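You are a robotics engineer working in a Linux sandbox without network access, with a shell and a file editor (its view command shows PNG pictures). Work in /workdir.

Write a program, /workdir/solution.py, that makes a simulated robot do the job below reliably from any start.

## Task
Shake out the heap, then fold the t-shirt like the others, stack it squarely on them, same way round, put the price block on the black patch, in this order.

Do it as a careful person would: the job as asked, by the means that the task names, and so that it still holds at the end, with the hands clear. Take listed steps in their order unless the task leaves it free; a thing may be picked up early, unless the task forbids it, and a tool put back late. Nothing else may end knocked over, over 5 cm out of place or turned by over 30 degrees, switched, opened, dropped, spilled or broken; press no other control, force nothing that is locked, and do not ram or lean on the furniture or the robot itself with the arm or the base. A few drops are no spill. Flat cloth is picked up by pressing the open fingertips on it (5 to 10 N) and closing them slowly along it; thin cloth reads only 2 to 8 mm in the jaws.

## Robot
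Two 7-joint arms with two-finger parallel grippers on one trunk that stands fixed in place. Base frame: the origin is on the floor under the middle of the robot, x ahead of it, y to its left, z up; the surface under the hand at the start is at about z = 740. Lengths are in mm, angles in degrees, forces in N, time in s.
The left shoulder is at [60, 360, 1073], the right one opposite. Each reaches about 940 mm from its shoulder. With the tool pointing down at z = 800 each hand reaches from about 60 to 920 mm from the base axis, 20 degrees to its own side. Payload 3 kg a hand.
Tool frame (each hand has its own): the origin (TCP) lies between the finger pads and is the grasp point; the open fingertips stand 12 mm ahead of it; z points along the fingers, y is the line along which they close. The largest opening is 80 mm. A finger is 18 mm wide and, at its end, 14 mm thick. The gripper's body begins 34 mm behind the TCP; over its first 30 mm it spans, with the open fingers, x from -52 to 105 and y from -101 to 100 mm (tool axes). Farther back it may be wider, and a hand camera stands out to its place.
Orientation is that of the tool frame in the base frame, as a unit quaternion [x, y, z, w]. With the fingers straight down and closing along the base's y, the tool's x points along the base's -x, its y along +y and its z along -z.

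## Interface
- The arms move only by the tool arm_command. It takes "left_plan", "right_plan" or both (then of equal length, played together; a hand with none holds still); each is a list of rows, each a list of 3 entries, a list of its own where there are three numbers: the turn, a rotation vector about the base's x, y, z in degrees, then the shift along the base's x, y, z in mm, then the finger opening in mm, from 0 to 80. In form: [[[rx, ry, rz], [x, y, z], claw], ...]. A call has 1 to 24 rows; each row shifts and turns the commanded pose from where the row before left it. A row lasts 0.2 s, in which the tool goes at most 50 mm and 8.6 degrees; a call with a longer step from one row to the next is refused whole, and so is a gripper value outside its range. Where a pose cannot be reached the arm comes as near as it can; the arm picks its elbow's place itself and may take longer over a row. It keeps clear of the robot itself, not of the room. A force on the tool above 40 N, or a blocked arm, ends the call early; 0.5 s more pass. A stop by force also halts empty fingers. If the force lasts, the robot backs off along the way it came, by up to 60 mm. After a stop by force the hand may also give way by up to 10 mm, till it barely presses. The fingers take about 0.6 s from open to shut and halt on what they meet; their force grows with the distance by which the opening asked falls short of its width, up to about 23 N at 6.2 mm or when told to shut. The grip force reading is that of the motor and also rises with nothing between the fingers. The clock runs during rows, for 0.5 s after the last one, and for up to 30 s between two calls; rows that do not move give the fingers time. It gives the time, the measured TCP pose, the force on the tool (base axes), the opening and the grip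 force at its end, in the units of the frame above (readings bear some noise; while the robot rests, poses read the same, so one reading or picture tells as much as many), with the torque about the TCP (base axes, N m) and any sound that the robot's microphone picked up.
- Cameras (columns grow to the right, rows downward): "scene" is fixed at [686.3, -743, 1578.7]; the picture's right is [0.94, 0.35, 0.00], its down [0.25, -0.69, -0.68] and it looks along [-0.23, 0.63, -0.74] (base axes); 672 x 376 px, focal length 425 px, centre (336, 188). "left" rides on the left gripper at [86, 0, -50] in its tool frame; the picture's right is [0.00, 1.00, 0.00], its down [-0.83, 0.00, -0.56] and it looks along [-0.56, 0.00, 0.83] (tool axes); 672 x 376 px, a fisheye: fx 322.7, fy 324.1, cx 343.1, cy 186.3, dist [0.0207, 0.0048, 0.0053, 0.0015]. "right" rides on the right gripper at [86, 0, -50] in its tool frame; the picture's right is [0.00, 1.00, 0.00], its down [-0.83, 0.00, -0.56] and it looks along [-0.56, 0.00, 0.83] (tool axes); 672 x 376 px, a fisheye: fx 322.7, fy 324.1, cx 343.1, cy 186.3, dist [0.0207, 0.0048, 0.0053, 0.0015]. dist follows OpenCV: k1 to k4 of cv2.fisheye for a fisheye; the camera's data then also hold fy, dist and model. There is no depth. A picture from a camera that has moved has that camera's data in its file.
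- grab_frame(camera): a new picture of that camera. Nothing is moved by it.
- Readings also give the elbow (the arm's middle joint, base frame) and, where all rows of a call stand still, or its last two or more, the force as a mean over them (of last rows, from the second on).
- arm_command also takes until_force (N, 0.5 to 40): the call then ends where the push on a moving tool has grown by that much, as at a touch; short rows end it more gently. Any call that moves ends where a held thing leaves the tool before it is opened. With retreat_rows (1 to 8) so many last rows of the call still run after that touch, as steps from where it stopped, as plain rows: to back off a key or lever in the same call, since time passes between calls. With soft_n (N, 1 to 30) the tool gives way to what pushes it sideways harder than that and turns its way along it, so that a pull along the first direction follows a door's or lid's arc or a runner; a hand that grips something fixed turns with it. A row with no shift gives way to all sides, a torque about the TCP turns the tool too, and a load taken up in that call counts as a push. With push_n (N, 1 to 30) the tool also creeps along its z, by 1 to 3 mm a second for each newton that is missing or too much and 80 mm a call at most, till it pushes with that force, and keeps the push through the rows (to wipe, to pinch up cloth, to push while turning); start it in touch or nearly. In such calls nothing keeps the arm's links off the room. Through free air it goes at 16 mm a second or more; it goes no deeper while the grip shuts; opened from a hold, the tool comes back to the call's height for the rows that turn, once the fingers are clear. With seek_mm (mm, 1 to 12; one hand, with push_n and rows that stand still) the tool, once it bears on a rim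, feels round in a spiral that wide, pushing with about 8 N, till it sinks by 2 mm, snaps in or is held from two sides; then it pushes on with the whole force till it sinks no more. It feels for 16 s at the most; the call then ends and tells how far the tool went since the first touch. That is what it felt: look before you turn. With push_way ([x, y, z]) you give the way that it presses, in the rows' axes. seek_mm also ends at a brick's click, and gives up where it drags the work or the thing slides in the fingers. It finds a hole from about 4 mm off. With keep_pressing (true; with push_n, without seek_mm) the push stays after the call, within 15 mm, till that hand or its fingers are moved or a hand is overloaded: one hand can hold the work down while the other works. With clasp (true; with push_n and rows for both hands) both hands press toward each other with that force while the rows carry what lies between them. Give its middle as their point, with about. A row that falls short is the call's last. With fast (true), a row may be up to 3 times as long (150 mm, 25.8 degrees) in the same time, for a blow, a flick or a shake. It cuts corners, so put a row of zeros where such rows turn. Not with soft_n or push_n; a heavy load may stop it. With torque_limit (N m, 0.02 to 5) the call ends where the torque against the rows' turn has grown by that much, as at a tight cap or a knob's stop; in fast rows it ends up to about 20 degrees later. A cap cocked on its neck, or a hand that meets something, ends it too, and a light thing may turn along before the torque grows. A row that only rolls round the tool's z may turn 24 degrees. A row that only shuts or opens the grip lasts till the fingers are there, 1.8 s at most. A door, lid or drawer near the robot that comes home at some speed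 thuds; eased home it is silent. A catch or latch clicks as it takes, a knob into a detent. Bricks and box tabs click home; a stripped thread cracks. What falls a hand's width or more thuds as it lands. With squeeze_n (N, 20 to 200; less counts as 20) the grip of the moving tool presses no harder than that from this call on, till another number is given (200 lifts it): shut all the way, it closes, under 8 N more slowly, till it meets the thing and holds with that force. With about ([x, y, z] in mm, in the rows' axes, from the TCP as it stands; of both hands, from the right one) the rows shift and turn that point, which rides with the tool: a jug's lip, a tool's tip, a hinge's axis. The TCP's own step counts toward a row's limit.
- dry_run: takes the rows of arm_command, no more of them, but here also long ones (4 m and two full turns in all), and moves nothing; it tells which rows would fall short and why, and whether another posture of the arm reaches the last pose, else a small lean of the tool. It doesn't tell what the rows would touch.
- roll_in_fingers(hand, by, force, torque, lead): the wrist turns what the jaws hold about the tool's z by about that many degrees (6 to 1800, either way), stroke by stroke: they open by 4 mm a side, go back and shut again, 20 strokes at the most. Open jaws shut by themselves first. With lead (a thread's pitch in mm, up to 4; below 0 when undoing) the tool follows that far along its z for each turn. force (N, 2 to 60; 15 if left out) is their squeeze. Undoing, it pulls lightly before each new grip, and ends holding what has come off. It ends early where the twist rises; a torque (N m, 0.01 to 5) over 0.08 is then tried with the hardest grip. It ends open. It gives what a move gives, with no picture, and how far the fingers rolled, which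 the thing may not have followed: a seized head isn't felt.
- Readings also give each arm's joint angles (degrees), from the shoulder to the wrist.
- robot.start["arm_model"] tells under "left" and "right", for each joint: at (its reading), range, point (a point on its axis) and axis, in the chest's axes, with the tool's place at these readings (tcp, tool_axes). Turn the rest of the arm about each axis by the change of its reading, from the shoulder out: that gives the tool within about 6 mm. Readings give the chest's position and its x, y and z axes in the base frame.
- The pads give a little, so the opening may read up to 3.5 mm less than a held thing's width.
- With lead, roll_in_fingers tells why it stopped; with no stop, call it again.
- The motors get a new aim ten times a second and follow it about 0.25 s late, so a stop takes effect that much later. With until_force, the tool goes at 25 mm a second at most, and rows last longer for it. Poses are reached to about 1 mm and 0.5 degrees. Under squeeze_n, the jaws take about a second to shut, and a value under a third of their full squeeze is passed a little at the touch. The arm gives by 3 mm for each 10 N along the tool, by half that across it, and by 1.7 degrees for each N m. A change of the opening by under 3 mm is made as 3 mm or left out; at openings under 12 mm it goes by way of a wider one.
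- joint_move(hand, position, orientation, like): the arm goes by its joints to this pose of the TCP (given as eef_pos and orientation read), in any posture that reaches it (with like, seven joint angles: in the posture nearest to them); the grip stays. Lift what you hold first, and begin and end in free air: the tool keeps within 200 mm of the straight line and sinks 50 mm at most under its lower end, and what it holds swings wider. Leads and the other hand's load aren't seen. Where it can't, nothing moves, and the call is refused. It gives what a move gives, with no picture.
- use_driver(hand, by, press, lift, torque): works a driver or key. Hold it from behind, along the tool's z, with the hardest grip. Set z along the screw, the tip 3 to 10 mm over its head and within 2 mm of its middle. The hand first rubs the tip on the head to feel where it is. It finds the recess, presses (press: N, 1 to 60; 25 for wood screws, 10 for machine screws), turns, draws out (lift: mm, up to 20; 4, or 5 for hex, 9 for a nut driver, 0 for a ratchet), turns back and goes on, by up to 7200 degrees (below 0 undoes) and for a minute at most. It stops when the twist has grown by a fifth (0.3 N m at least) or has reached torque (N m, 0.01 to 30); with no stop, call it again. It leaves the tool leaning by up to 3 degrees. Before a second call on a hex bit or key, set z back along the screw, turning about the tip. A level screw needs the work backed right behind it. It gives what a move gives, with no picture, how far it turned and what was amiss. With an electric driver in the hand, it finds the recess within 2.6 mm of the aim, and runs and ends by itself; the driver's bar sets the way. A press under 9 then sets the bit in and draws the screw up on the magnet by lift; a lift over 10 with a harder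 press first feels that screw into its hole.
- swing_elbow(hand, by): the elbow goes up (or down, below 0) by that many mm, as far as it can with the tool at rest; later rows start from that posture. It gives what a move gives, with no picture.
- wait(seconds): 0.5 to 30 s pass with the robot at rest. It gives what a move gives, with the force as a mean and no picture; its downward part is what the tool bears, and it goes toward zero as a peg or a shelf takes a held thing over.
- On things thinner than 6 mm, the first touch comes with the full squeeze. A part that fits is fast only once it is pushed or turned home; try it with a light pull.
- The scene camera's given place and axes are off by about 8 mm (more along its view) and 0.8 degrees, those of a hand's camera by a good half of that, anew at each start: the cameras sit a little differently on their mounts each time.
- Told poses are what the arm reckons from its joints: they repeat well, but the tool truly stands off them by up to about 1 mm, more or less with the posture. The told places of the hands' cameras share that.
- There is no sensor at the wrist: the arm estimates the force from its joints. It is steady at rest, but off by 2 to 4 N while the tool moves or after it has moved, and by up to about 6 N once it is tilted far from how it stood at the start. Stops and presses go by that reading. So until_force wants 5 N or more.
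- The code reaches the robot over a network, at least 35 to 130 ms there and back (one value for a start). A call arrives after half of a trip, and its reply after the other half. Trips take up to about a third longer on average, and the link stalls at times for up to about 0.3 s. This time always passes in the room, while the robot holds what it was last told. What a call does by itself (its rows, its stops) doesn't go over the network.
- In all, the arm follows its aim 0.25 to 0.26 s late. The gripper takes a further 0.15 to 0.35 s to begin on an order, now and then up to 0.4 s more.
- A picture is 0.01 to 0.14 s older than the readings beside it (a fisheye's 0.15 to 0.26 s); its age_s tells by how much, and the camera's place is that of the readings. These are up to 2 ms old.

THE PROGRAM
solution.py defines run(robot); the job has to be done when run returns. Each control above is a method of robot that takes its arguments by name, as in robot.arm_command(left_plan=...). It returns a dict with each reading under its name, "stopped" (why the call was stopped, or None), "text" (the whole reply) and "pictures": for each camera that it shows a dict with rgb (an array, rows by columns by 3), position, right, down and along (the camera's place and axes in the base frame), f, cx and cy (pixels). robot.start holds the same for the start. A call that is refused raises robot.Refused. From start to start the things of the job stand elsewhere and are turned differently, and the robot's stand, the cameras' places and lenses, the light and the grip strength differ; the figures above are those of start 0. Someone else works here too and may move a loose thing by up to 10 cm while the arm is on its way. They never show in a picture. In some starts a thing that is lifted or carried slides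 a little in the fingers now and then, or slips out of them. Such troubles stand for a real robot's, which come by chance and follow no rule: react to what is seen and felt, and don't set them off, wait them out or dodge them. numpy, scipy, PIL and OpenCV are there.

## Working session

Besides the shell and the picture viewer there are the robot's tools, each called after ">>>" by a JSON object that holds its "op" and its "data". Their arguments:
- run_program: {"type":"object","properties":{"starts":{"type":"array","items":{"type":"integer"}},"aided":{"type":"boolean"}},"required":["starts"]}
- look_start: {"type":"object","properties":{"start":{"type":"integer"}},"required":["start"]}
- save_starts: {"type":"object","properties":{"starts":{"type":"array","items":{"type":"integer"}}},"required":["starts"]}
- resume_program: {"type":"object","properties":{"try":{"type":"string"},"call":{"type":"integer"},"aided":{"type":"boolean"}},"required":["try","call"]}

Start 0 reads:
time_s: 0.0
left_eef_pos: [542.4, 130.4, 1100.4]
left_orientation: [0.0, 1.0, 0.0, 0.0]
left_contact_force: [0.0, 0.0, 0.0]
left_wrist_torque: [0.0, 0.0, 0.0]
left_width: 80.0
left_gripper_force: 0.2
left_joint angles: [20.3, -3.5, 5.0, 118.3, 0.4, 65.2, 25.2]
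left_elbow: [115.9, 332.0, 1392.9]
right_eef_pos: [451.7, -294.8, 1035.9]
right_orientation: [0.0, 1.0, 0.0, 0.0]
right_contact_force: [0.0, 0.0, 0.0]
right_wrist_torque: [0.0, 0.0, 0.0]
right_width: 80.0
right_gripper_force: 0.1
right_joint angles: [4.6, -24.0, 4.7, 148.9, 2.3, 55.1, 7.6]
right_elbow: [6.1, -357.9, 1395.0]
chest position: [0.0, 0.0, 1073.0]
chest axes: [[1.0, 0.0, 0.0], [0.0, 1.0, 0.0], [0.0, 0.0, 1.0]]
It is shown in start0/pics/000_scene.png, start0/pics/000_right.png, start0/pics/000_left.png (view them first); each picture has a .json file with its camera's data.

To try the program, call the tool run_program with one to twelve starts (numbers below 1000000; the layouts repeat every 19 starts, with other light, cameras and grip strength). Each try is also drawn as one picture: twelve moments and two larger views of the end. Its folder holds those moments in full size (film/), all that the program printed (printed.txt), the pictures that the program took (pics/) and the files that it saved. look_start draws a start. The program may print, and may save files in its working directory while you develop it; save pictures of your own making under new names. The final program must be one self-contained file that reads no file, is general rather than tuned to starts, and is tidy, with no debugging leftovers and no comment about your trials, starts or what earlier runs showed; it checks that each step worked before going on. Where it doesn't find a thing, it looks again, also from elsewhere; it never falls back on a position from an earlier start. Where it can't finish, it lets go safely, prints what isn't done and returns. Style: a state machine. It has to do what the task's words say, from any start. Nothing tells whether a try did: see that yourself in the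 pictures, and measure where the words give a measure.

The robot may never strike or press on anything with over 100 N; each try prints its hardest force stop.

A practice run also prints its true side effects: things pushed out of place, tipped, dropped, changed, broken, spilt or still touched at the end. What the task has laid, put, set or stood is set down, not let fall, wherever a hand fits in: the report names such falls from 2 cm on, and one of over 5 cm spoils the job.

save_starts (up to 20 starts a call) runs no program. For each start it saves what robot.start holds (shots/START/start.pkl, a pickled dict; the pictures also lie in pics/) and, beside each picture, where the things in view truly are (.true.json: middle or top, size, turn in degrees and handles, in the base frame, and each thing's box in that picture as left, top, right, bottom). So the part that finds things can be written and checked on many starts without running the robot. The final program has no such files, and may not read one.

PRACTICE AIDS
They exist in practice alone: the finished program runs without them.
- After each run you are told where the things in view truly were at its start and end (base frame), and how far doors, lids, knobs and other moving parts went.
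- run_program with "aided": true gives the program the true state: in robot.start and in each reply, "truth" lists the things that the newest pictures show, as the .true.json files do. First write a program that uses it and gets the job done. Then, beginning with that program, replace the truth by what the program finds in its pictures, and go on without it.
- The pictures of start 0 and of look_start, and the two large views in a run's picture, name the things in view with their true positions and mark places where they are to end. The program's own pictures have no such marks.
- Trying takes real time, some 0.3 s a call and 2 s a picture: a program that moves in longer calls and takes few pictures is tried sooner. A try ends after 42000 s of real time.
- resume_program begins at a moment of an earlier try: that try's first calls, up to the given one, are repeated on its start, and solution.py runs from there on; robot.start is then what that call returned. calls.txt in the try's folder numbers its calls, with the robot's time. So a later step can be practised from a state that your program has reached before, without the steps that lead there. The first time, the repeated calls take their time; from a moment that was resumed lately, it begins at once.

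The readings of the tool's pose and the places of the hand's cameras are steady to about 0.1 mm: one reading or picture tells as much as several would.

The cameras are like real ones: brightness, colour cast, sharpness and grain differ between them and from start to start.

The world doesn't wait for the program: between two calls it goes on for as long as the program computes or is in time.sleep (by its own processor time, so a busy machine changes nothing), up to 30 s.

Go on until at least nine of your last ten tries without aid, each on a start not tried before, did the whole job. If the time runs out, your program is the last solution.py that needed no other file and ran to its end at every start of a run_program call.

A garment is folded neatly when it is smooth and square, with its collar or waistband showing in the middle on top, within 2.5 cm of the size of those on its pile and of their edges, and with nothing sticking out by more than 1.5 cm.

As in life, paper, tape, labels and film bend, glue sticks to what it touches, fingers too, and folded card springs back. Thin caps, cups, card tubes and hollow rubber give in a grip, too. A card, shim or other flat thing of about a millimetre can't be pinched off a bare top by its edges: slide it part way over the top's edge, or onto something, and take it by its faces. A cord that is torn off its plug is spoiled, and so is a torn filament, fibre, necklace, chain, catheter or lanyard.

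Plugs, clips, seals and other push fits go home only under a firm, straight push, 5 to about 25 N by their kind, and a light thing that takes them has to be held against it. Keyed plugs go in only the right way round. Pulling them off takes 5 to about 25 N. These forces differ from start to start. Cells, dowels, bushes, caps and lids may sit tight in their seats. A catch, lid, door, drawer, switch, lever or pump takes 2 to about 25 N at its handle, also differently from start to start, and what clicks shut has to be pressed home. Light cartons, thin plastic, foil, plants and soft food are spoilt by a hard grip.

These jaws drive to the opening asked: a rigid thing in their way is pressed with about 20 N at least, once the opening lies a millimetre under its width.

```bash
cd /workdir; ls -laR . | head -50; cat start0/pics/*.json; nproc; free -g; python3 -c "import cv2, scipy, numpy, sys; print(cv2.__version__, scipy.__version__, numpy.__version__, sys.version)"; pip list 2>/dev/null
```

```text
.:
total 16
drwxr-xr-x  4 agent agent 4096 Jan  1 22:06 .
drwxr-xr-x 22 root  root  4096 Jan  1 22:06 ..
drwxr-xr-x  2 agent agent 4096 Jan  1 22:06 pics
drwxr-xr-x  3 agent agent 4096 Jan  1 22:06 start0

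./pics:
total 8
drwxr-xr-x 2 agent agent 4096 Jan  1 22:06 .
drwxr-xr-x 4 agent agent 4096 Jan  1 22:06 ..

./start0:
total 12
drwxr-xr-x 3 agent agent 4096 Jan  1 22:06 .
drwxr-xr-x 4 agent agent 4096 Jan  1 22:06 ..
drwxr-xr-x 2 agent agent 4096 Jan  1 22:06 pics

./start0/pics:
total 1028
drwxr-xr-x 2 agent agent   4096 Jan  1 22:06 .
drwxr-xr-x 3 agent agent   4096 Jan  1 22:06 ..
-rw-r--r-- 1 agent agent    270 Jan  1  1970 000_left.json
-rw-r--r-- 1 agent agent 291380 Jan  1  1970 000_left.png
-rw-r--r-- 1 agent agent    271 Jan  1  1970 000_right.json
-rw-r--r-- 1 agent agent 346431 Jan  1  1970 000_right.png
-rw-r--r-- 1 agent agent    196 Jan  1  1970 000_scene.json
-rw-r--r-- 1 agent agent 388337 Jan  1  1970 000_scene.png
{"position": [456.1, 130.2, 1151.4], "right": [-0.0012, 1.0, -0.0027], "down": [0.8263, 0.0025, 0.5631], "along": [0.5631, -0.0015, -0.8263], "f": 322.7, "cx": 343.1, "cy": 186.3, "fy": 324.1, "dist": [0.0207, 0.0048, 0.0053, 0.0015], "model": "fisheye", "age_s": 0.213}{"position": [365.9, -294.6, 1085.8], "right": [-0.0007, 1.0, -0.0025], "down": [0.8265, 0.0019, 0.5629], "along": [0.5629, -0.0017, -0.8265], "f": 322.7, "cx": 343.1, "cy": 186.3, "fy": 324.1, "dist": [0.0207, 0.0048, 0.0053, 0.0015], "model": "fisheye", "age_s": 0.164}{"position": [686.3, -743.0, 1578.7], "right": [0.9384, 0.3456, 0.0], "down": [0.2549, -0.6919, -0.6755], "along": [-0.2335, 0.6338, -0.7374], "f": 424.7, "cx": 336.0, "cy": 188.0, "age_s": 0.054}2
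               total        used        free      shared  buff/cache   available
Mem:               3           0           3           0           0           3
Swap:              0           0           0
4.12.0 1.16.1 2.3.5 3.13.15 (main, Aug  5 2026, 12:25:43) [GCC 15.3.0]
```

View /workdir/start0/pics/000_scene.png

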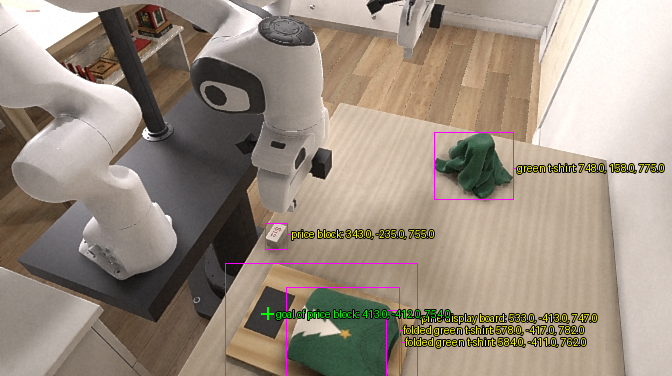

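View /workdir/start0/pics/000_left.png

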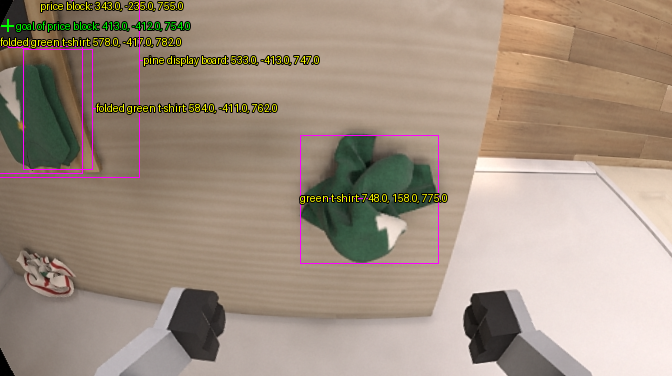

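View /workdir/start0/pics/000_right.png

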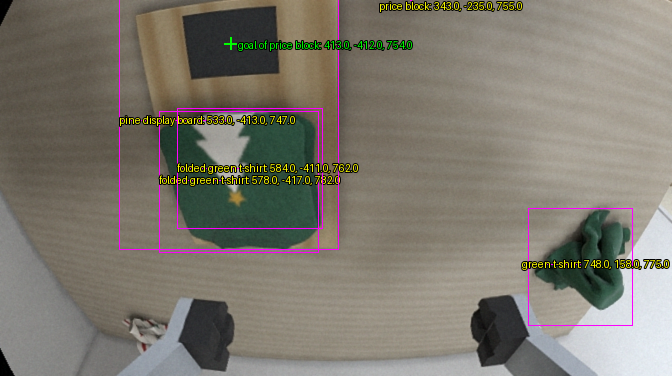

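>>> {"op": "save_starts", "data": {"starts": [0,1,2,3,4,5,6,7,8,9,10,11,12,13,14,15,16,17,18]}}

```text
shots/0: start.pkl, pics/000_scene.true.json, pics/000_right.true.json, pics/000_left.true.json
shots/1: start.pkl, pics/000_scene.true.json, pics/000_right.true.json, pics/000_left.true.json
shots/2: start.pkl, pics/000_scene.true.json, pics/000_right.true.json, pics/000_left.true.json
shots/3: start.pkl, pics/000_scene.true.json, pics/000_right.true.json, pics/000_left.true.json
shots/4: start.pkl, pics/000_scene.true.json, pics/000_right.true.json, pics/000_left.true.json
shots/5: start.pkl, pics/000_scene.true.json, pics/000_right.true.json, pics/000_left.true.json
shots/6: start.pkl, pics/000_scene.true.json, pics/000_right.true.json, pics/000_left.true.json
shots/7: start.pkl, pics/000_scene.true.json, pics/000_right.true.json, pics/000_left.true.json
shots/8: start.pkl, pics/000_scene.true.json, pics/000_right.true.json, pics/000_left.true.json
shots/9: start.pkl, pics/000_scene.true.json, pics/000_right.true.json, pics/000_left.true.json
shots/10: start.pkl, pics/000_scene.true.json, pics/000_right.true.json, pics/000_left.true.json
shots/11: start.pkl, pics/000_scene.true.json, pics/000_right.true.json, pics/000_left.true.json
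shots/12: start.pkl, pics/000_scene.true.json, pics/000_right.true.json, pics/000_left.true.json
shots/13: start.pkl, pics/000_scene.true.json, pics/000_right.true.json, pics/000_left.true.json
shots/14: start.pkl, pics/000_scene.true.json, pics/000_right.true.json, pics/000_left.true.json
shots/15: start.pkl, pics/000_scene.true.json, pics/000_right.true.json, pics/000_left.true.json
shots/16: start.pkl, pics/000_scene.true.json, pics/000_right.true.json, pics/000_left.true.json
shots/17: start.pkl, pics/000_scene.true.json, pics/000_right.true.json, pics/000_left.true.json
shots/18: start.pkl, pics/000_scene.true.json, pics/000_right.true.json, pics/000_left.true.json
```

```bash
cd /workdir; ls -R shots/0; cat shots/0/pics/000_scene.true.json; echo; python3 -c "
import pickle, pprint
d=pickle.load(open('shots/0/start.pkl','rb'))
for k,v in d.items():
    if k=='pictures':
        for c,p in v.items(): print(c,{a:(b if a!='rgb' else b.shape) for a,b in p.items()})
    else: print(k, v)
"
python3 -c "
import cv2,numpy as np
for cam in ['scene','left','right']:
  for part,(a,b) in enumerate([(0,9),(9,19)]):
    ims=[cv2.imread(f'shots/{i}/pics/000_{cam}.png') for i in range(a,b)]
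    for i,im in enumerate(ims): cv2.putText(im,str(i+a),(5,25),0,0.8,(0,0,255),2)
    while len(ims)%3: ims.append(np.zeros_like(ims[0]))
    cv2.imwrite(f'/tmp/m_{cam}{part}.png',np.vstack([np.hstack(ims[i:i+3]) for i in range(0,len(ims),3)]))
"
```

```text
shots/0:
pics
start.pkl

shots/0/pics:
000_left.json
000_left.png
000_left.true.json
000_right.json
000_right.png
000_right.true.json
000_scene.json
000_scene.png
000_scene.true.json
{"time_s": 0.0, "things": [{"name": "green t-shirt", "centre": [748.0, 158.0, 775.0], "corners": [[644.0, 140.0, 747.0], [784.0, 56.0, 750.0], [856.0, 167.0, 742.0], [748.0, 273.0, 751.0]], "top_z": 860.0, "own_corners": [[649.0, 172.0, 742.0], [728.0, 127.0, 741.0], [791.0, 66.0, 741.0], [750.0, 262.0, 741.0]], "lies_open": 0.23, "neck": [853.0, 161.0, 748.0], "box": [434, 132, 513, 199]}, {"name": "price block", "centre": [343.0, -235.0, 755.0], "size": [50.0, 30.0, 30.0], "yaw": -92.0, "tilt": 0, "foot_top_z": [740.0, 770.0], "box": [265, 223, 287, 249]}, {"name": "black patch", "top": [413.0, -412.0, 754.0], "size": [100.0, 70.0], "yaw": -90.0}, {"name": "folded green t-shirt", "centre": [578.0, -417.0, 782.0], "size": [180.0, 199.0, 20.0], "yaw": -89.0, "tilt": 0, "foot_top_z": [772.0, 793.0], "box": [286, 287, 399, 376]}, {"name": "pine display board", "centre": [533.0, -413.0, 747.0], "size": [220.0, 330.0, 14.0], "yaw": -90.0, "tilt": 0, "foot_top_z": [740.0, 754.0], "box": [225, 263, 417, 376]}, {"name": "folded green t-shirt", "centre": [584.0, -411.0, 762.0], "size": [180.0, 199.0, 20.0], "yaw": -92.0, "tilt": 0, "foot_top_z": [749.0, 774.0], "box": [386, 310, 401, 376]}]}
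stopped None
text time_s: 0.0
left_eef_pos: [542.4, 130.4, 1100.4]
left_orientation: [0.0, 1.0, 0.0, 0.0]
left_contact_force: [0.0, 0.0, 0.0]
left_wrist_torque: [0.0, 0.0, 0.0]
left_width: 80.0
left_gripper_force: 0.2
left_joint angles: [20.3, -3.5, 5.0, 118.3, 0.4, 65.2, 25.2]
left_elbow: [115.9, 332.0, 1392.9]
right_eef_pos: [451.7, -294.8, 1035.9]
right_orientation: [0.0, 1.0, 0.0, 0.0]
right_contact_force: [0.0, 0.0, 0.0]
right_wrist_torque: [0.0, 0.0, 0.0]
right_width: 80.0
right_gripper_force: 0.1
right_joint angles: [4.6, -24.0, 4.7, 148.9, 2.3, 55.1, 7.6]
right_elbow: [6.1, -357.9, 1395.0]
chest position: [0.0, 0.0, 1073.0]
chest axes: [[1.0, 0.0, 0.0], [0.0, 1.0, 0.0], [0.0, 0.0, 1.0]]
time_s 0.0
left_eef_pos [542.4, 130.4, 1100.4]
left_orientation [0.0, 1.0, 0.0, 0.0]
left_contact_force [0.0, 0.0, 0.0]
left_wrist_torque [0.0, 0.0, 0.0]
left_width 80.0
left_gripper_force 0.2
left_joint angles [20.3, -3.5, 5.0, 118.3, 0.4, 65.2, 25.2]
left_elbow [115.9, 332.0, 1392.9]
right_eef_pos [451.7, -294.8, 1035.9]
right_orientation [0.0, 1.0, 0.0, 0.0]
right_contact_force [0.0, 0.0, 0.0]
right_wrist_torque [0.0, 0.0, 0.0]
right_width 80.0
right_gripper_force 0.1
right_joint angles [4.6, -24.0, 4.7, 148.9, 2.3, 55.1, 7.6]
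right_elbow [6.1, -357.9, 1395.0]
chest position [0.0, 0.0, 1073.0]
chest axes [[1.0, 0.0, 0.0], [0.0, 1.0, 0.0], [0.0, 0.0, 1.0]]
scene {'position': array([ 686.3, -743. , 1578.7]), 'right': array([0.9384, 0.3456, 0.    ]), 'down': array([ 0.2549, -0.6919, -0.6755]), 'along': array([-0.2335,  0.6338, -0.7374]), 'f': 424.7, 'cx': 336.0, 'cy': 188.0, 'age_s': 0.054, 'rgb': (376, 672, 3)}
right {'position': array([ 365.9, -294.6, 1085.8]), 'right': array([-7.0e-04,  1.0e+00, -2.5e-03]), 'down': array([0.8265, 0.0019, 0.5629]), 'along': array([ 0.5629, -0.0017, -0.8265]), 'f': 322.7, 'cx': 343.1, 'cy': 186.3, 'fy': 324.1, 'dist': array([0.0207, 0.0048, 0.0053, 0.0015]), 'model': 'fisheye', 'age_s': 0.164, 'rgb': (376, 672, 3)}
left {'position': array([ 456.1,  130.2, 1151.4]), 'right': array([-0.0012,  1.    , -0.0027]), 'down': array([0.8263, 0.0025, 0.5631]), 'along': array([ 0.5631, -0.0015, -0.8263]), 'f': 322.7, 'cx': 343.1, 'cy': 186.3, 'fy': 324.1, 'dist': array([0.0207, 0.0048, 0.0053, 0.0015]), 'model': 'fisheye', 'age_s': 0.213, 'rgb': (376, 672, 3)}
arm_model {'left': {'at': [20.32, -3.53, 5.01, 118.3, 0.36, 65.22, 25.19], 'range': [[-164.0, 164.0], [-99.0, 99.0], [-164.0, 164.0], [6.0, 174.0], [-164.0, 164.0], [-33.0, 179.0], [-209.0, 119.0]], 'point': [[60.0, 360.0, 0.0], [60.0, 360.0, 0.0], [41.8, 366.8, 315.4], [116.2, 331.5, 320.5], [462.8, 168.1, 234.4], [462.8, 168.1, 234.4], [542.4, 130.6, 127.4]], 'axis': [[0.0, 0.0, -1.0], [0.3472, 0.9378, 0.0], [0.0577, -0.0214, -0.9981], [0.4276, 0.904, 0.0054], [-0.8217, 0.3862, 0.4192], [0.4252, 0.9051, -0.0003], [0.0002, 0.0003, 1.0]], 'slides': [False, False, False, False, False, False, False], 'tcp': [542.4, 130.6, 27.4], 'tool_axes': [[-1.0, -0.0004, 0.0002], [-0.0004, 1.0, -0.0003], [-0.0002, -0.0003, -1.0]]},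 'right': {'at': [4.61, -24.04, 4.71, 148.9, 2.32, 55.12, 7.59], 'range': [[-164.0, 164.0], [-99.0, 99.0], [-164.0, 164.0], [6.0, 174.0], [-164.0, 164.0], [-33.0, 179.0], [-209.0, 119.0]], 'point': [[60.0, -360.0, 0.0], [60.0, -360.0, 0.0], [-68.3, -370.3, 288.6], [6.0, -357.6, 322.1], [364.5, -306.5, 170.0], [364.5, -306.5, 170.0], [451.7, -294.9, 62.9]], 'axis': [[0.0, 0.0, 1.0], [-0.0804, 0.9968, 0.0], [-0.406, -0.0327, 0.9133], [-0.1548, 0.9874, -0.0334], [0.8129, 0.1081, -0.5722], [-0.1319, 0.9913, -0.0002], [-0.0003, -0.0002, -1.0]], 'slides': [False, False, False, False, False, False, False], 'tcp': [451.6, -294.9, -37.1], 'tool_axes': [[-1.0, 0.0002, 0.0003], [0.0002, 1.0, -0.0002], [-0.0003, -0.0002, -1.0]]}}
```

View /tmp/m_scene0.png

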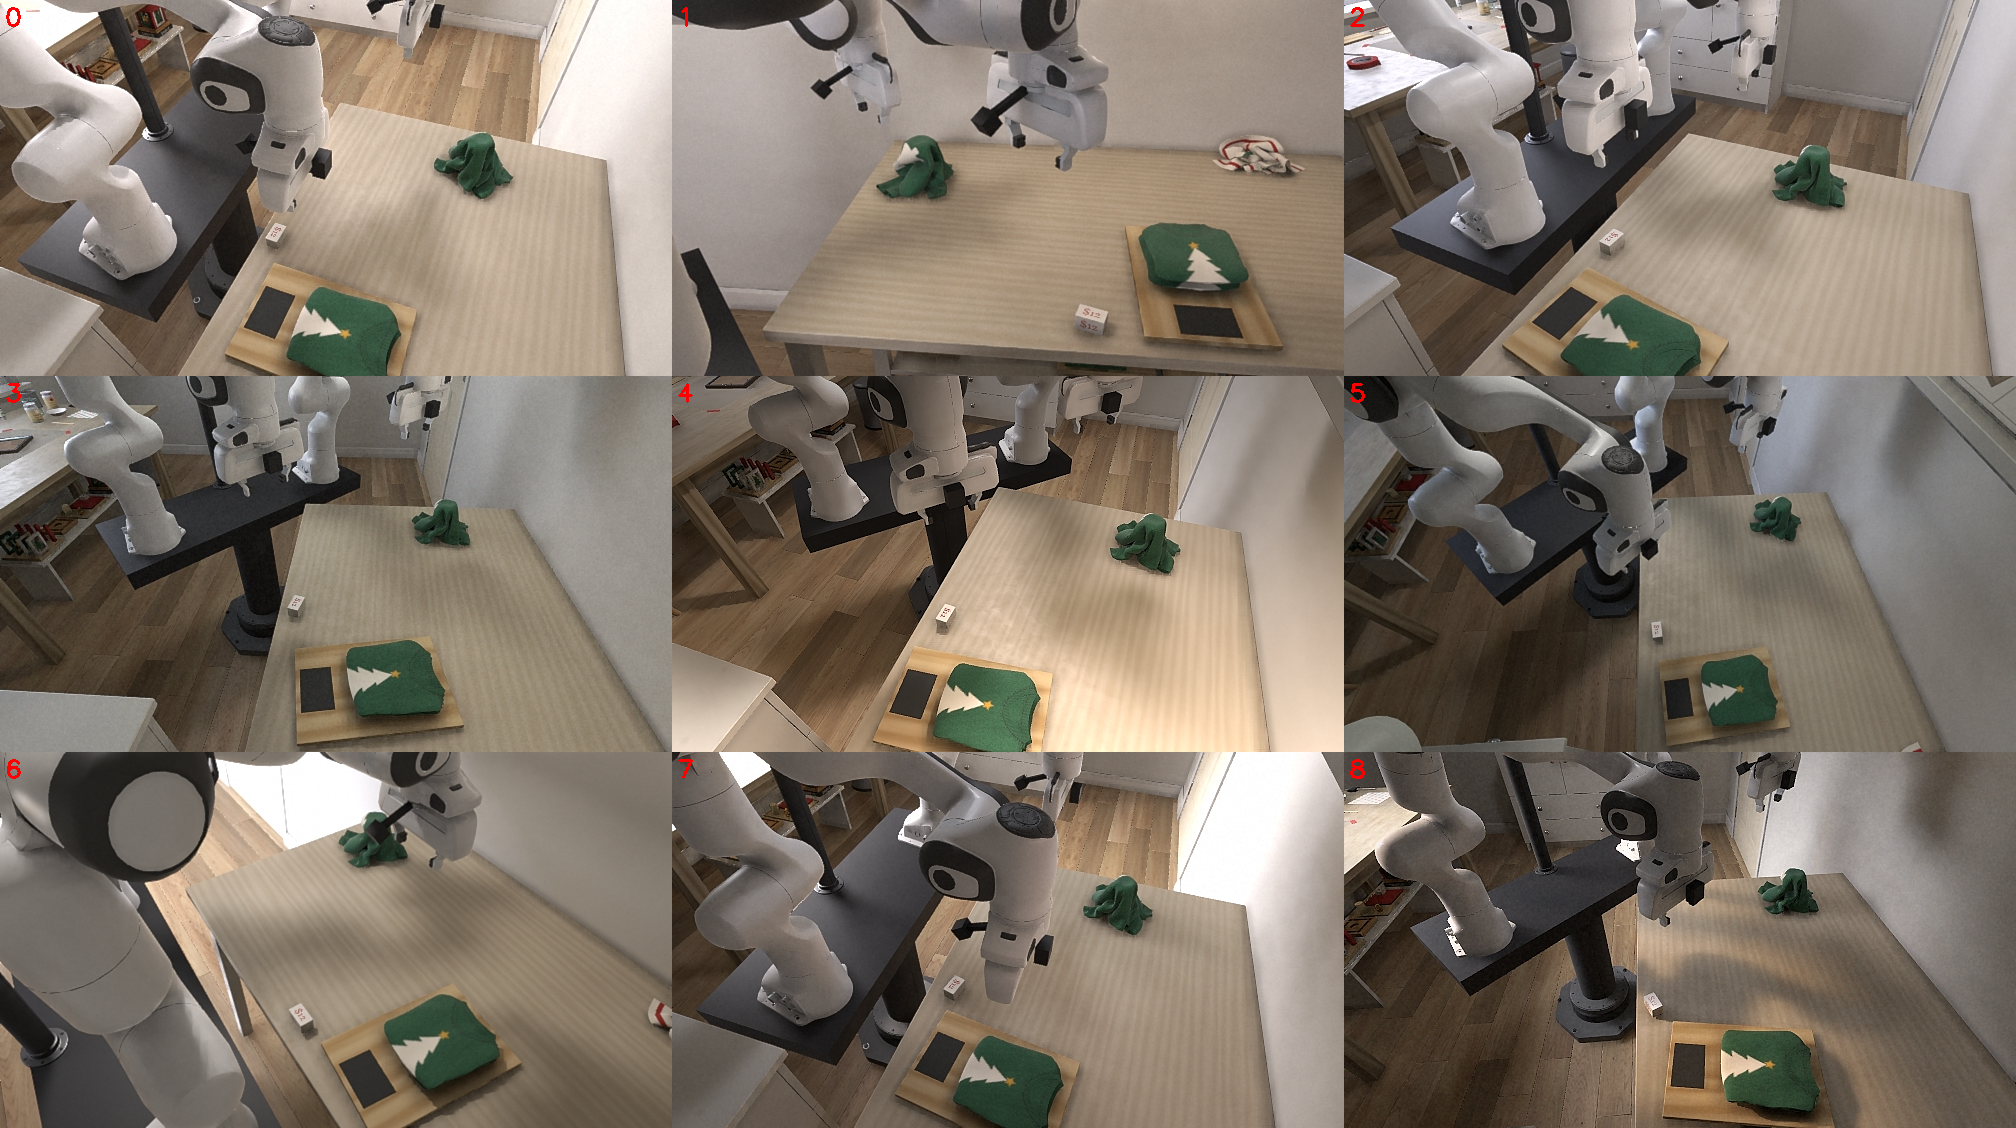

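View /tmp/m_scene1.png

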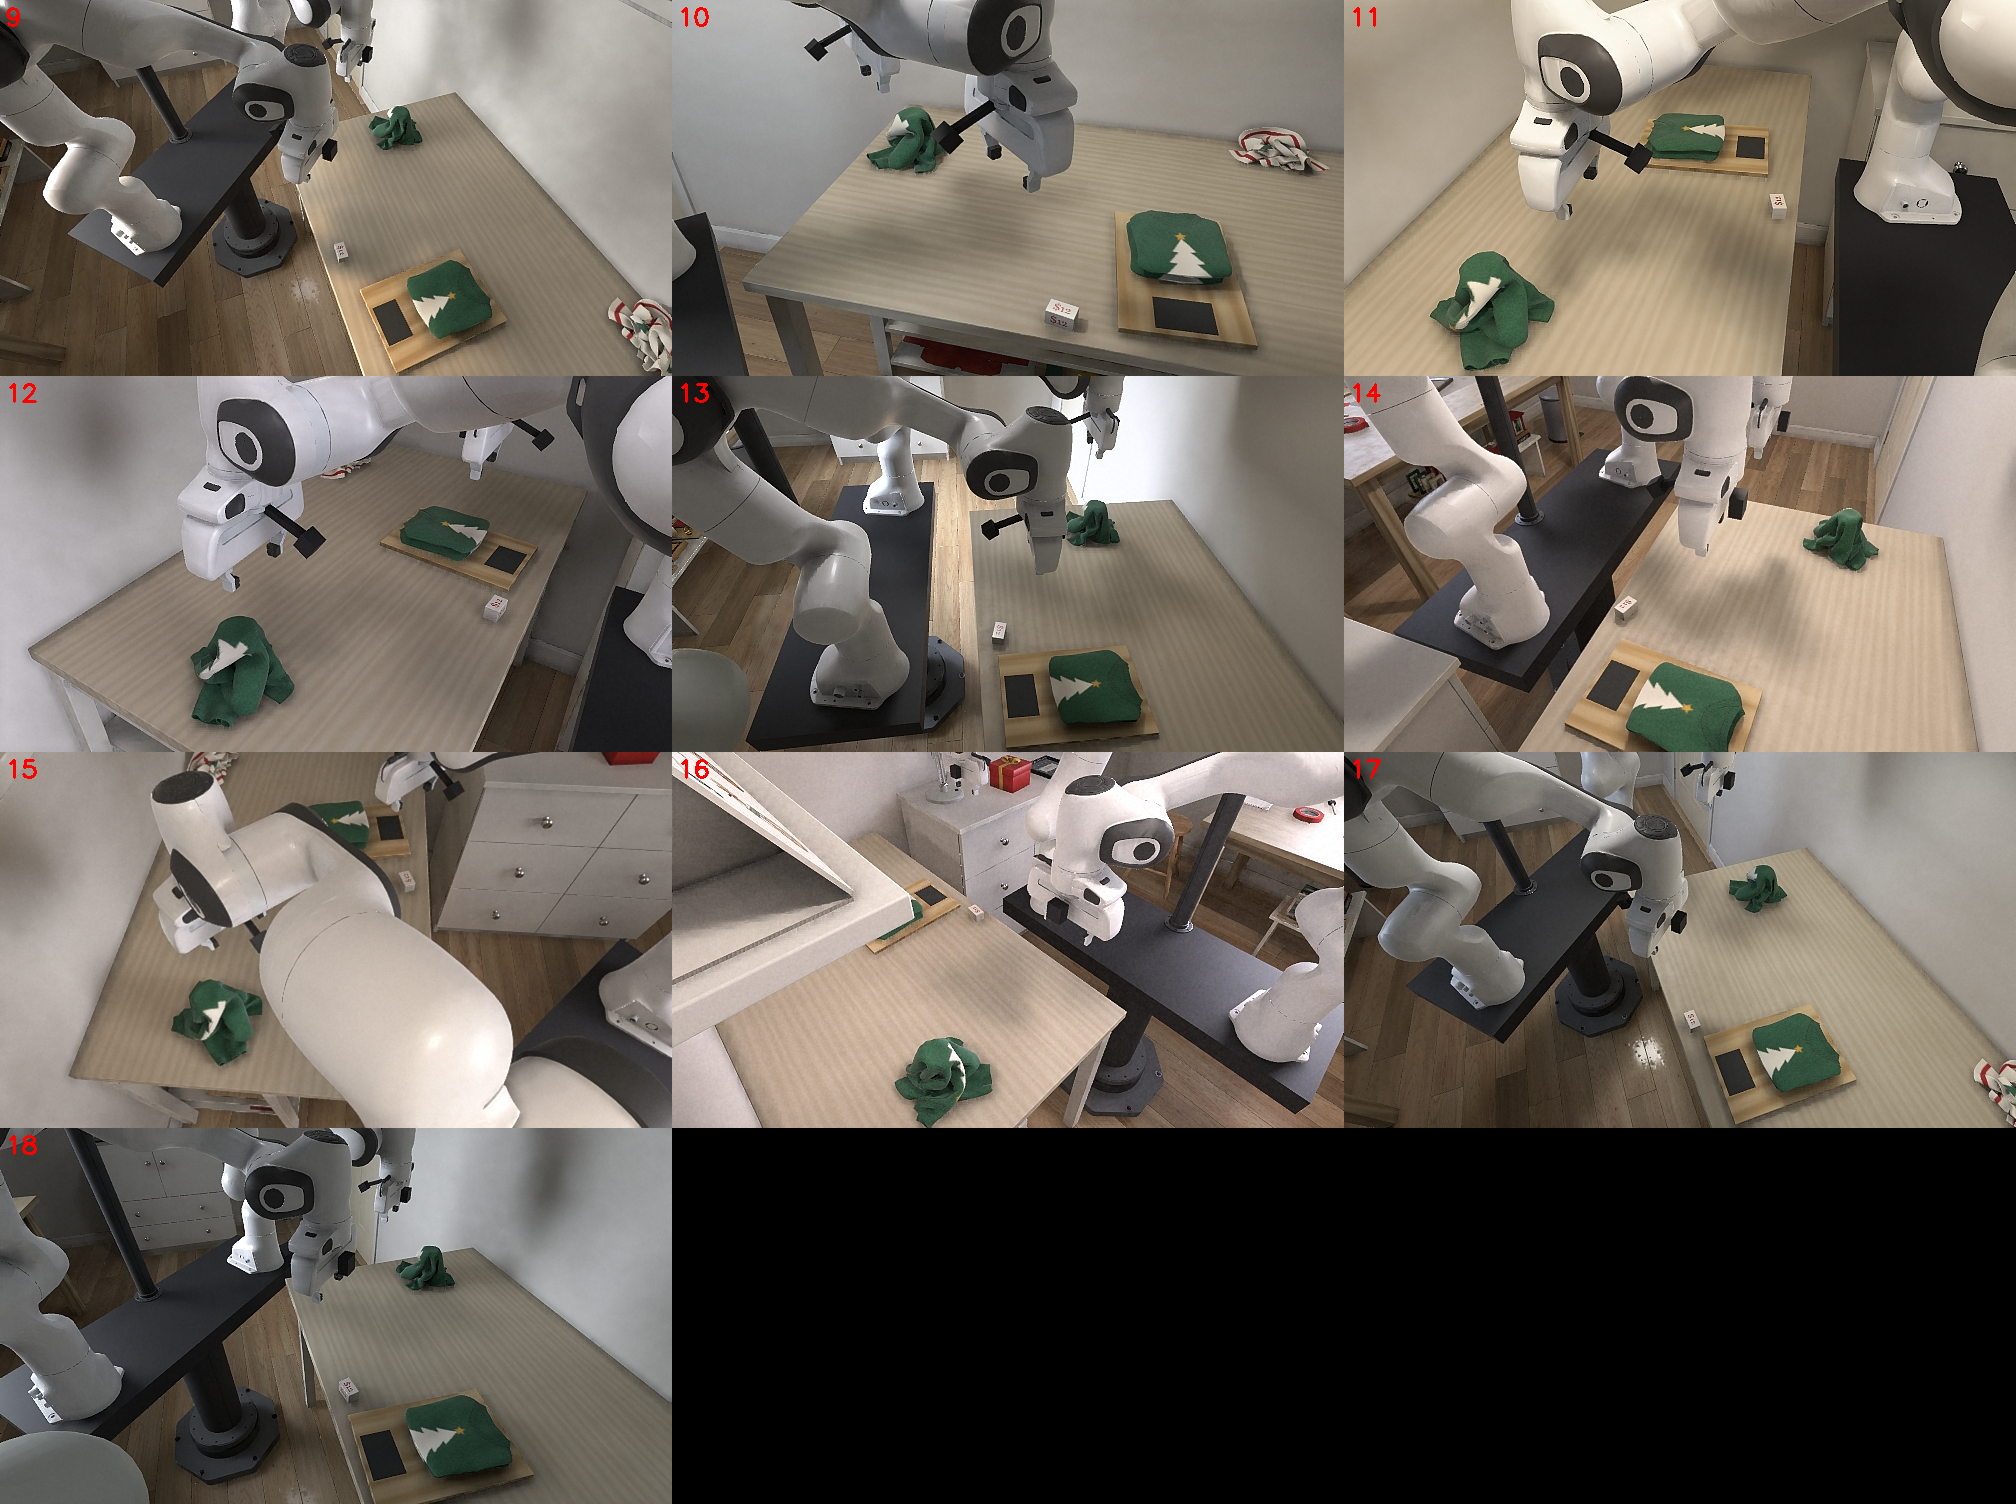

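```bash
cd /workdir; python3 -c "
import json,pickle
for i in range(19):
    seen={}
    for c in ['scene','left','right']:
        for t in json.load(open(f'shots/{i}/pics/000_{c}.true.json'))['things']:
            k=(t['name'],str(t.get('centre',t.get('top'))))
            seen[k]=t
    d=pickle.load(open(f'shots/{i}/start.pkl','rb'))
    print('==',i,d['left_eef_pos'],d['right_eef_pos'],d['left_orientation'],d['chest position'], d['pictures']['scene']['position'])
    for k,t in sorted(seen.items()):
        t=dict(t);t.pop('box',None);t.pop('corners',None);print('  ',*[f'{v}' for a,v in t.items()])
"
```

```text
== 0 [542.4, 130.4, 1100.4] [451.7, -294.8, 1035.9] [0.0, 1.0, 0.0, 0.0] [0.0, 0.0, 1073.0] [ 686.3 -743.  1578.7]
   black patch [413.0, -412.0, 754.0] [100.0, 70.0] -90.0
   folded green t-shirt [578.0, -417.0, 782.0] [180.0, 199.0, 20.0] -89.0 0 [772.0, 793.0]
   folded green t-shirt [584.0, -411.0, 762.0] [180.0, 199.0, 20.0] -92.0 0 [749.0, 774.0]
   green t-shirt [748.0, 158.0, 775.0] 860.0 [[649.0, 172.0, 742.0], [728.0, 127.0, 741.0], [791.0, 66.0, 741.0], [750.0, 262.0, 741.0]] 0.23 [853.0, 161.0, 748.0]
   pine display board [533.0, -413.0, 747.0] [220.0, 330.0, 14.0] -90.0 0 [740.0, 754.0]
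   price block [343.0, -235.0, 755.0] [50.0, 30.0, 30.0] -92.0 0 [740.0, 770.0]
== 1 [515.8, 316.6, 1010.5] [560.9, -126.2, 1072.6] [0.0, 1.0, 0.0, 0.0] [-0.0, 0.2, 1073.0] [ 114.4 -595.6 1375.1]
   black patch [780.0, -320.0, 754.0] [100.0, 70.0] -46.0
   green t-shirt [677.0, 442.0, 775.0] 860.0 [[641.0, 349.0, 742.0], [703.0, 416.0, 741.0], [776.0, 464.0, 741.0], [577.0, 467.0, 741.0]] 0.23 [698.0, 545.0, 748.0]
   price block [630.0, -193.0, 755.0] [50.0, 30.0, 30.0] -63.0 0 [740.0, 770.0]
== 2 [478.6, 78.6, 1013.8] [392.8, -386.9, 1050.3] [-0.001, 1.0, 0.0, 0.0] [0.2, -0.1, 1072.9] [ 747.1 -909.6 1389.3]
   black patch [337.0, -526.0, 754.0] [100.0, 70.0] -98.0
   folded green t-shirt [499.0, -553.0, 782.0] [180.0, 199.0, 20.0] -97.0 0 [772.0, 793.0]
   folded green t-shirt [504.0, -549.0, 762.0] [180.0, 199.0, 20.0] -99.0 0 [749.0, 774.0]
   green t-shirt [664.0, 80.0, 775.0] 860.0 [[580.0, 27.0, 742.0], [669.0, 44.0, 741.0], [756.0, 38.0, 741.0], [599.0, 161.0, 741.0]] 0.23 [743.0, 150.0, 748.0]
   pine display board [455.0, -543.0, 747.0] [220.0, 330.0, 14.0] -98.0 0 [740.0, 754.0]
   price block [315.0, -329.0, 755.0] [50.0, 30.0, 30.0] -98.0 0 [740.0, 770.0]
== 3 [578.4, 278.2, 1096.7] [515.6, -173.8, 1068.6] [0.0, 1.0, 0.0, 0.0] [0.1, -0.2, 1073.1] [1161.7 -527.6 1432. ]
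   black patch [835.0, -304.0, 754.0] [100.0, 70.0] -35.0
   green t-shirt [660.0, 389.0, 775.0] 860.0 [[617.0, 299.0, 742.0], [683.0, 362.0, 741.0], [760.0, 403.0, 741.0], [562.0, 423.0, 741.0]] 0.23 [689.0, 490.0, 748.0]
   price block [616.0, -195.0, 755.0] [50.0, 30.0, 30.0] -60.0 0 [740.0, 770.0]
== 4 [550.9, 250.3, 1114.8] [637.1, -149.3, 1062.5] [0.0, 1.0, 0.0, 0.0] [-0.1, -0.0, 1073.1] [1227.2 -315.5 1543.8]
   black patch [805.0, -335.0, 754.0] [100.0, 70.0] -39.0
   folded green t-shirt [910.0, -200.0, 762.0] [180.0, 199.0, 20.0] -41.0 0 [749.0, 774.0]
   folded green t-shirt [913.0, -210.0, 782.0] [180.0, 199.0, 20.0] -38.0 0 [772.0, 793.0]
   green t-shirt [679.0, 406.0, 775.0] 860.0 [[628.0, 319.0, 742.0], [700.0, 376.0, 741.0], [780.0, 411.0, 741.0], [583.0, 447.0, 741.0]] 0.22 [716.0, 504.0, 748.0]
   pine display board [881.0, -242.0, 747.0] [220.0, 330.0, 14.0] -39.0 0 [740.0, 754.0]
   price block [648.0, -203.0, 755.0] [50.0, 30.0, 30.0] -49.0 0 [740.0, 770.0]
== 5 [562.3, 308.2, 1111.3] [579.0, -177.0, 1049.4] [0.0, 1.0, 0.0, 0.0] [0.0, 0.0, 1073.1] [ 950.4 -434.  1670.1]
   black patch [831.0, -316.0, 754.0] [100.0, 70.0] -41.0
   green t-shirt [683.0, 422.0, 775.0] 860.0 [[608.0, 356.0, 742.0], [693.0, 387.0, 741.0], [781.0, 395.0, 741.0], [605.0, 491.0, 741.0]] 0.22 [749.0, 503.0, 748.0]
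   price block [653.0, -217.0, 755.0] [50.0, 30.0, 30.0] -40.0 0 [740.0, 770.0]
== 6 [671.4, 170.7, 1083.3] [555.5, -243.6, 1091.8] [0.0, 1.0, 0.0, 0.0] [-0.1, 0.1, 1073.0] [  75.2 -717.7 1552.8]
   black patch [341.0, -415.0, 754.0] [100.0, 70.0] -96.0
   folded green t-shirt [505.0, -435.0, 782.0] [180.0, 199.0, 20.0] -95.0 0 [772.0, 793.0]
   folded green t-shirt [511.0, -431.0, 762.0] [180.0, 199.0, 20.0] -97.0 0 [749.0, 774.0]
   green t-shirt [795.0, 183.0, 775.0] 860.0 [[695.0, 177.0, 742.0], [782.0, 149.0, 741.0], [856.0, 102.0, 741.0], [776.0, 285.0, 741.0]] 0.22 [897.0, 207.0, 748.0]
   pine display board [461.0, -427.0, 747.0] [220.0, 330.0, 14.0] -96.0 0 [740.0, 754.0]
   price block [303.0, -232.0, 755.0] [50.0, 30.0, 30.0] -89.0 0 [740.0, 770.0]
== 7 [503.9, 131.1, 1047.3] [548.6, -364.6, 1040.9] [-0.001, 1.0, 0.0, 0.0] [0.0, -0.1, 1073.0] [ 646.4 -771.  1571.7]
   black patch [405.0, -427.0, 754.0] [100.0, 70.0] -96.0
   folded green t-shirt [569.0, -448.0, 782.0] [180.0, 199.0, 20.0] -95.0 0 [772.0, 793.0]
   folded green t-shirt [574.0, -444.0, 762.0] [180.0, 199.0, 20.0] -97.0 0 [749.0, 774.0]
   green t-shirt [718.0, 173.0, 775.0] 860.0 [[619.0, 163.0, 742.0], [707.0, 139.0, 741.0], [782.0, 95.0, 741.0], [695.0, 275.0, 741.0]] 0.23 [819.0, 202.0, 748.0]
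   pine display board [524.0, -440.0, 747.0] [220.0, 330.0, 14.0] -96.0 0 [740.0, 754.0]
   price block [366.0, -252.0, 755.0] [50.0, 30.0, 30.0] -103.0 0 [740.0, 770.0]
== 8 [608.0, 292.6, 1106.7] [642.5, -122.5, 1006.1] [0.0, 1.0, 0.0, 0.0] [0.1, 0.1, 1073.1] [1025.  -565.9 1459.1]
   black patch [800.0, -281.0, 754.0] [100.0, 70.0] -54.0
   folded green t-shirt [936.0, -188.0, 782.0] [180.0, 199.0, 20.0] -53.0 0 [772.0, 793.0]
   folded green t-shirt [937.0, -182.0, 762.0] [180.0, 199.0, 20.0] -56.0 0 [749.0, 774.0]
   green t-shirt [678.0, 419.0, 775.0] 860.0 [[634.0, 330.0, 742.0], [701.0, 391.0, 741.0], [779.0, 432.0, 741.0], [580.0, 454.0, 741.0]] 0.23 [708.0, 520.0, 748.0]
   pine display board [897.0, -211.0, 747.0] [220.0, 330.0, 14.0] -54.0 0 [740.0, 754.0]
   price block [631.0, -215.0, 755.0] [50.0, 30.0, 30.0] -20.0 0 [740.0, 770.0]
== 9 [443.4, 295.0, 1028.7] [523.6, -128.1, 1058.2] [0.0, 1.0, 0.0, 0.0] [0.1, -0.0, 1073.0] [ 778.8 -550.4 1641.4]
   black patch [825.0, -307.0, 754.0] [100.0, 70.0] -43.0
   green t-shirt [602.0, 368.0, 775.0] 861.0 [[552.0, 282.0, 742.0], [623.0, 339.0, 741.0], [703.0, 374.0, 741.0], [506.0, 409.0, 741.0]] 0.23 [638.0, 467.0, 748.0]
   price block [621.0, -187.0, 755.0] [50.0, 30.0, 30.0] -49.0 0 [740.0, 770.0]
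== 10 [504.9, 287.8, 1049.8] [552.0, -110.6, 1053.6] [0.001, 1.0, 0.0, 0.001] [0.1, -0.0, 1073.0] [ 229.4 -615.5 1407.6]
   black patch [810.0, -255.0, 754.0] [100.0, 70.0] -41.0
   green t-shirt [646.0, 500.0, 775.0] 860.0 [[610.0, 407.0, 742.0], [672.0, 474.0, 741.0], [745.0, 522.0, 741.0], [545.0, 526.0, 741.0]] 0.22 [667.0, 603.0, 748.0]
   price block [633.0, -149.0, 755.0] [50.0, 30.0, 30.0] -56.0 0 [740.0, 770.0]
== 11 [567.2, 122.9, 1024.6] [554.8, -392.9, 1049.9] [-0.001, 1.0, 0.0, 0.0] [0.0, 0.1, 1073.0] [ 291.3  654.5 1458.3]
   black patch [383.0, -473.0, 754.0] [100.0, 70.0] -84.0
   folded green t-shirt [548.0, -461.0, 782.0] [180.0, 199.0, 20.0] -83.0 0 [772.0, 793.0]
   folded green t-shirt [553.0, -452.0, 762.0] [180.0, 199.0, 20.0] -86.0 0 [749.0, 774.0]
   green t-shirt [747.0, 156.0, 775.0] 860.0 [[647.0, 149.0, 742.0], [734.0, 122.0, 741.0], [808.0, 75.0, 741.0], [728.0, 258.0, 741.0]] 0.22 [849.0, 179.0, 748.0]
   pine display board [503.0, -461.0, 747.0] [220.0, 330.0, 14.0] -84.0 0 [740.0, 754.0]
   price block [296.0, -247.0, 755.0] [50.0, 30.0, 30.0] -76.0 0 [740.0, 770.0]
== 12 [622.9, 203.2, 1040.8] [457.5, -282.5, 1046.8] [0.0, 1.0, 0.0, -0.001] [0.1, -0.1, 1073.0] [ 231.8  640.9 1443.8]
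   black patch [404.0, -445.0, 754.0] [100.0, 70.0] -94.0
   folded green t-shirt [568.0, -460.0, 782.0] [180.0, 199.0, 20.0] -93.0 0 [772.0, 793.0]
   folded green t-shirt [574.0, -455.0, 762.0] [180.0, 199.0, 20.0] -95.0 0 [749.0, 774.0]
   green t-shirt [708.0, 174.0, 775.0] 860.0 [[609.0, 186.0, 742.0], [689.0, 143.0, 741.0], [753.0, 83.0, 741.0], [708.0, 278.0, 741.0]] 0.22 [813.0, 179.0, 748.0]
   pine display board [523.0, -453.0, 747.0] [220.0, 330.0, 14.0] -94.0 0 [740.0, 754.0]
   price block [370.0, -248.0, 755.0] [50.0, 30.0, 30.0] -96.0 0 [740.0, 770.0]
== 13 [675.2, 114.4, 1061.1] [434.0, -297.5, 1043.8] [-0.001, 1.0, 0.0, 0.0] [-0.0, 0.0, 1072.9] [ 307.5 -831.9 1536.8]
   black patch [392.0, -460.0, 754.0] [100.0, 70.0] -91.0
   folded green t-shirt [557.0, -467.0, 782.0] [180.0, 199.0, 20.0] -90.0 0 [772.0, 793.0]
   folded green t-shirt [563.0, -462.0, 762.0] [180.0, 199.0, 20.0] -92.0 0 [749.0, 774.0]
   green t-shirt [719.0, 116.0, 775.0] 860.0 [[625.0, 82.0, 742.0], [717.0, 80.0, 741.0], [801.0, 56.0, 741.0], [672.0, 209.0, 741.0]] 0.23 [810.0, 168.0, 748.0]
   pine display board [512.0, -462.0, 747.0] [220.0, 330.0, 14.0] -91.0 0 [740.0, 754.0]
   price block [359.0, -289.0, 755.0] [50.0, 30.0, 30.0] -106.0 0 [740.0, 770.0]
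== 14 [513.5, 123.9, 1043.4] [508.8, -302.4, 1084.4] [-0.001, 1.0, 0.0, 0.001] [-0.0, -0.1, 1073.0] [ 643.1 -829.1 1496.5]
   black patch [360.0, -447.0, 754.0] [100.0, 70.0] -94.0
   folded green t-shirt [524.0, -461.0, 782.0] [180.0, 199.0, 20.0] -93.0 0 [772.0, 793.0]
   folded green t-shirt [530.0, -457.0, 762.0] [180.0, 199.0, 20.0] -95.0 0 [749.0, 774.0]
   green t-shirt [763.0, 183.0, 775.0] 860.0 [[663.0, 185.0, 742.0], [748.0, 150.0, 741.0], [817.0, 97.0, 741.0], [753.0, 286.0, 741.0]] 0.23 [867.0, 198.0, 748.0]
   pine display board [479.0, -455.0, 747.0] [220.0, 330.0, 14.0] -94.0 0 [740.0, 754.0]
   price block [294.0, -251.0, 755.0] [50.0, 30.0, 30.0] -108.0 0 [740.0, 770.0]
== 15 [606.1, 304.4, 1084.0] [649.3, -164.6, 1068.5] [0.0, 1.0, 0.0, 0.001] [0.2, 0.0, 1073.0] [ 202.9  425.4 1661.1]
   black patch [827.0, -314.0, 754.0] [100.0, 70.0] -35.0
   folded green t-shirt [921.0, -172.0, 762.0] [180.0, 199.0, 20.0] -37.0 0 [749.0, 774.0]
   folded green t-shirt [925.0, -181.0, 782.0] [180.0, 199.0, 20.0] -34.0 0 [772.0, 793.0]
   green t-shirt [654.0, 406.0, 775.0] 860.0 [[594.0, 326.0, 742.0], [671.0, 374.0, 741.0], [755.0, 400.0, 741.0], [563.0, 458.0, 741.0]] 0.23 [701.0, 500.0, 748.0]
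   pine display board [896.0, -216.0, 747.0] [220.0, 330.0, 14.0] -35.0 0 [740.0, 754.0]
   price block [647.0, -201.0, 755.0] [50.0, 30.0, 30.0] -23.0 0 [740.0, 770.0]
== 16 [408.4, -41.9, 1064.1] [68.9, -779.8, 1021.2] [-0.001, 1.0, 0.0, 0.0] [0.0, -0.2, 1072.9] [ 874.5  268.4 1573.2]
   black patch [345.0, -668.0, 754.0] [100.0, 70.0] -90.0
   desk lamp [-40.0, -981.0, 1088.0] [170.0, 374.0, 456.0] -180.0 0 [860.0, 1316.0]
   green t-shirt [713.0, -103.0, 775.0] 860.0 [[622.0, -144.0, 742.0], [713.0, -139.0, 741.0], [798.0, -157.0, 741.0], [659.0, -14.0, 741.0]] 0.23 [800.0, -44.0, 748.0]
   price block [294.0, -484.0, 755.0] [50.0, 30.0, 30.0] -96.0 0 [740.0, 770.0]
   top left craft chest drawer [-131.0, -959.0, 693.0] [[-131.0, -788.0, 723.0]] slides [0.0, 1.0, 0.0] 0.0 [0.0, 343.0]
== 17 [456.1, 319.4, 1091.0] [532.2, -164.3, 1021.4] [0.001, 1.0, 0.0, 0.002] [0.1, 0.1, 1073.0] [ 778.9 -560.7 1605.2]
   black patch [793.0, -296.0, 754.0] [100.0, 70.0] -47.0
   green t-shirt [649.0, 357.0, 775.0] 860.0 [[629.0, 259.0, 742.0], [678.0, 336.0, 741.0], [743.0, 395.0, 741.0], [545.0, 366.0, 741.0]] 0.22 [653.0, 462.0, 748.0]
   pine display board [880.0, -214.0, 747.0] [220.0, 330.0, 14.0] -47.0 0 [740.0, 754.0]
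   price block [640.0, -222.0, 755.0] [50.0, 30.0, 30.0] -42.0 0 [740.0, 770.0]
== 18 [523.5, 435.6, 1006.2] [558.5, -23.2, 1028.6] [-0.001, 1.0, -0.001, 0.0] [0.0, 0.1, 1072.9] [ 855.2 -545.8 1439.8]
   black patch [764.0, -170.0, 754.0] [100.0, 70.0] -49.0
   folded green t-shirt [891.0, -57.0, 762.0] [180.0, 199.0, 20.0] -50.0 0 [749.0, 774.0]
   folded green t-shirt [891.0, -64.0, 782.0] [180.0, 199.0, 20.0] -48.0 0 [772.0, 793.0]
   green t-shirt [644.0, 549.0, 775.0] 860.0 [[594.0, 463.0, 742.0], [665.0, 520.0, 741.0], [745.0, 555.0, 741.0], [549.0, 590.0, 741.0]] 0.23 [681.0, 647.0, 748.0]
   pine display board [854.0, -91.0, 747.0] [220.0, 330.0, 14.0] -49.0 0 [740.0, 754.0]
   price block [629.0, -55.0, 755.0] [50.0, 30.0, 30.0] -34.0 0 [740.0, 770.0]
```

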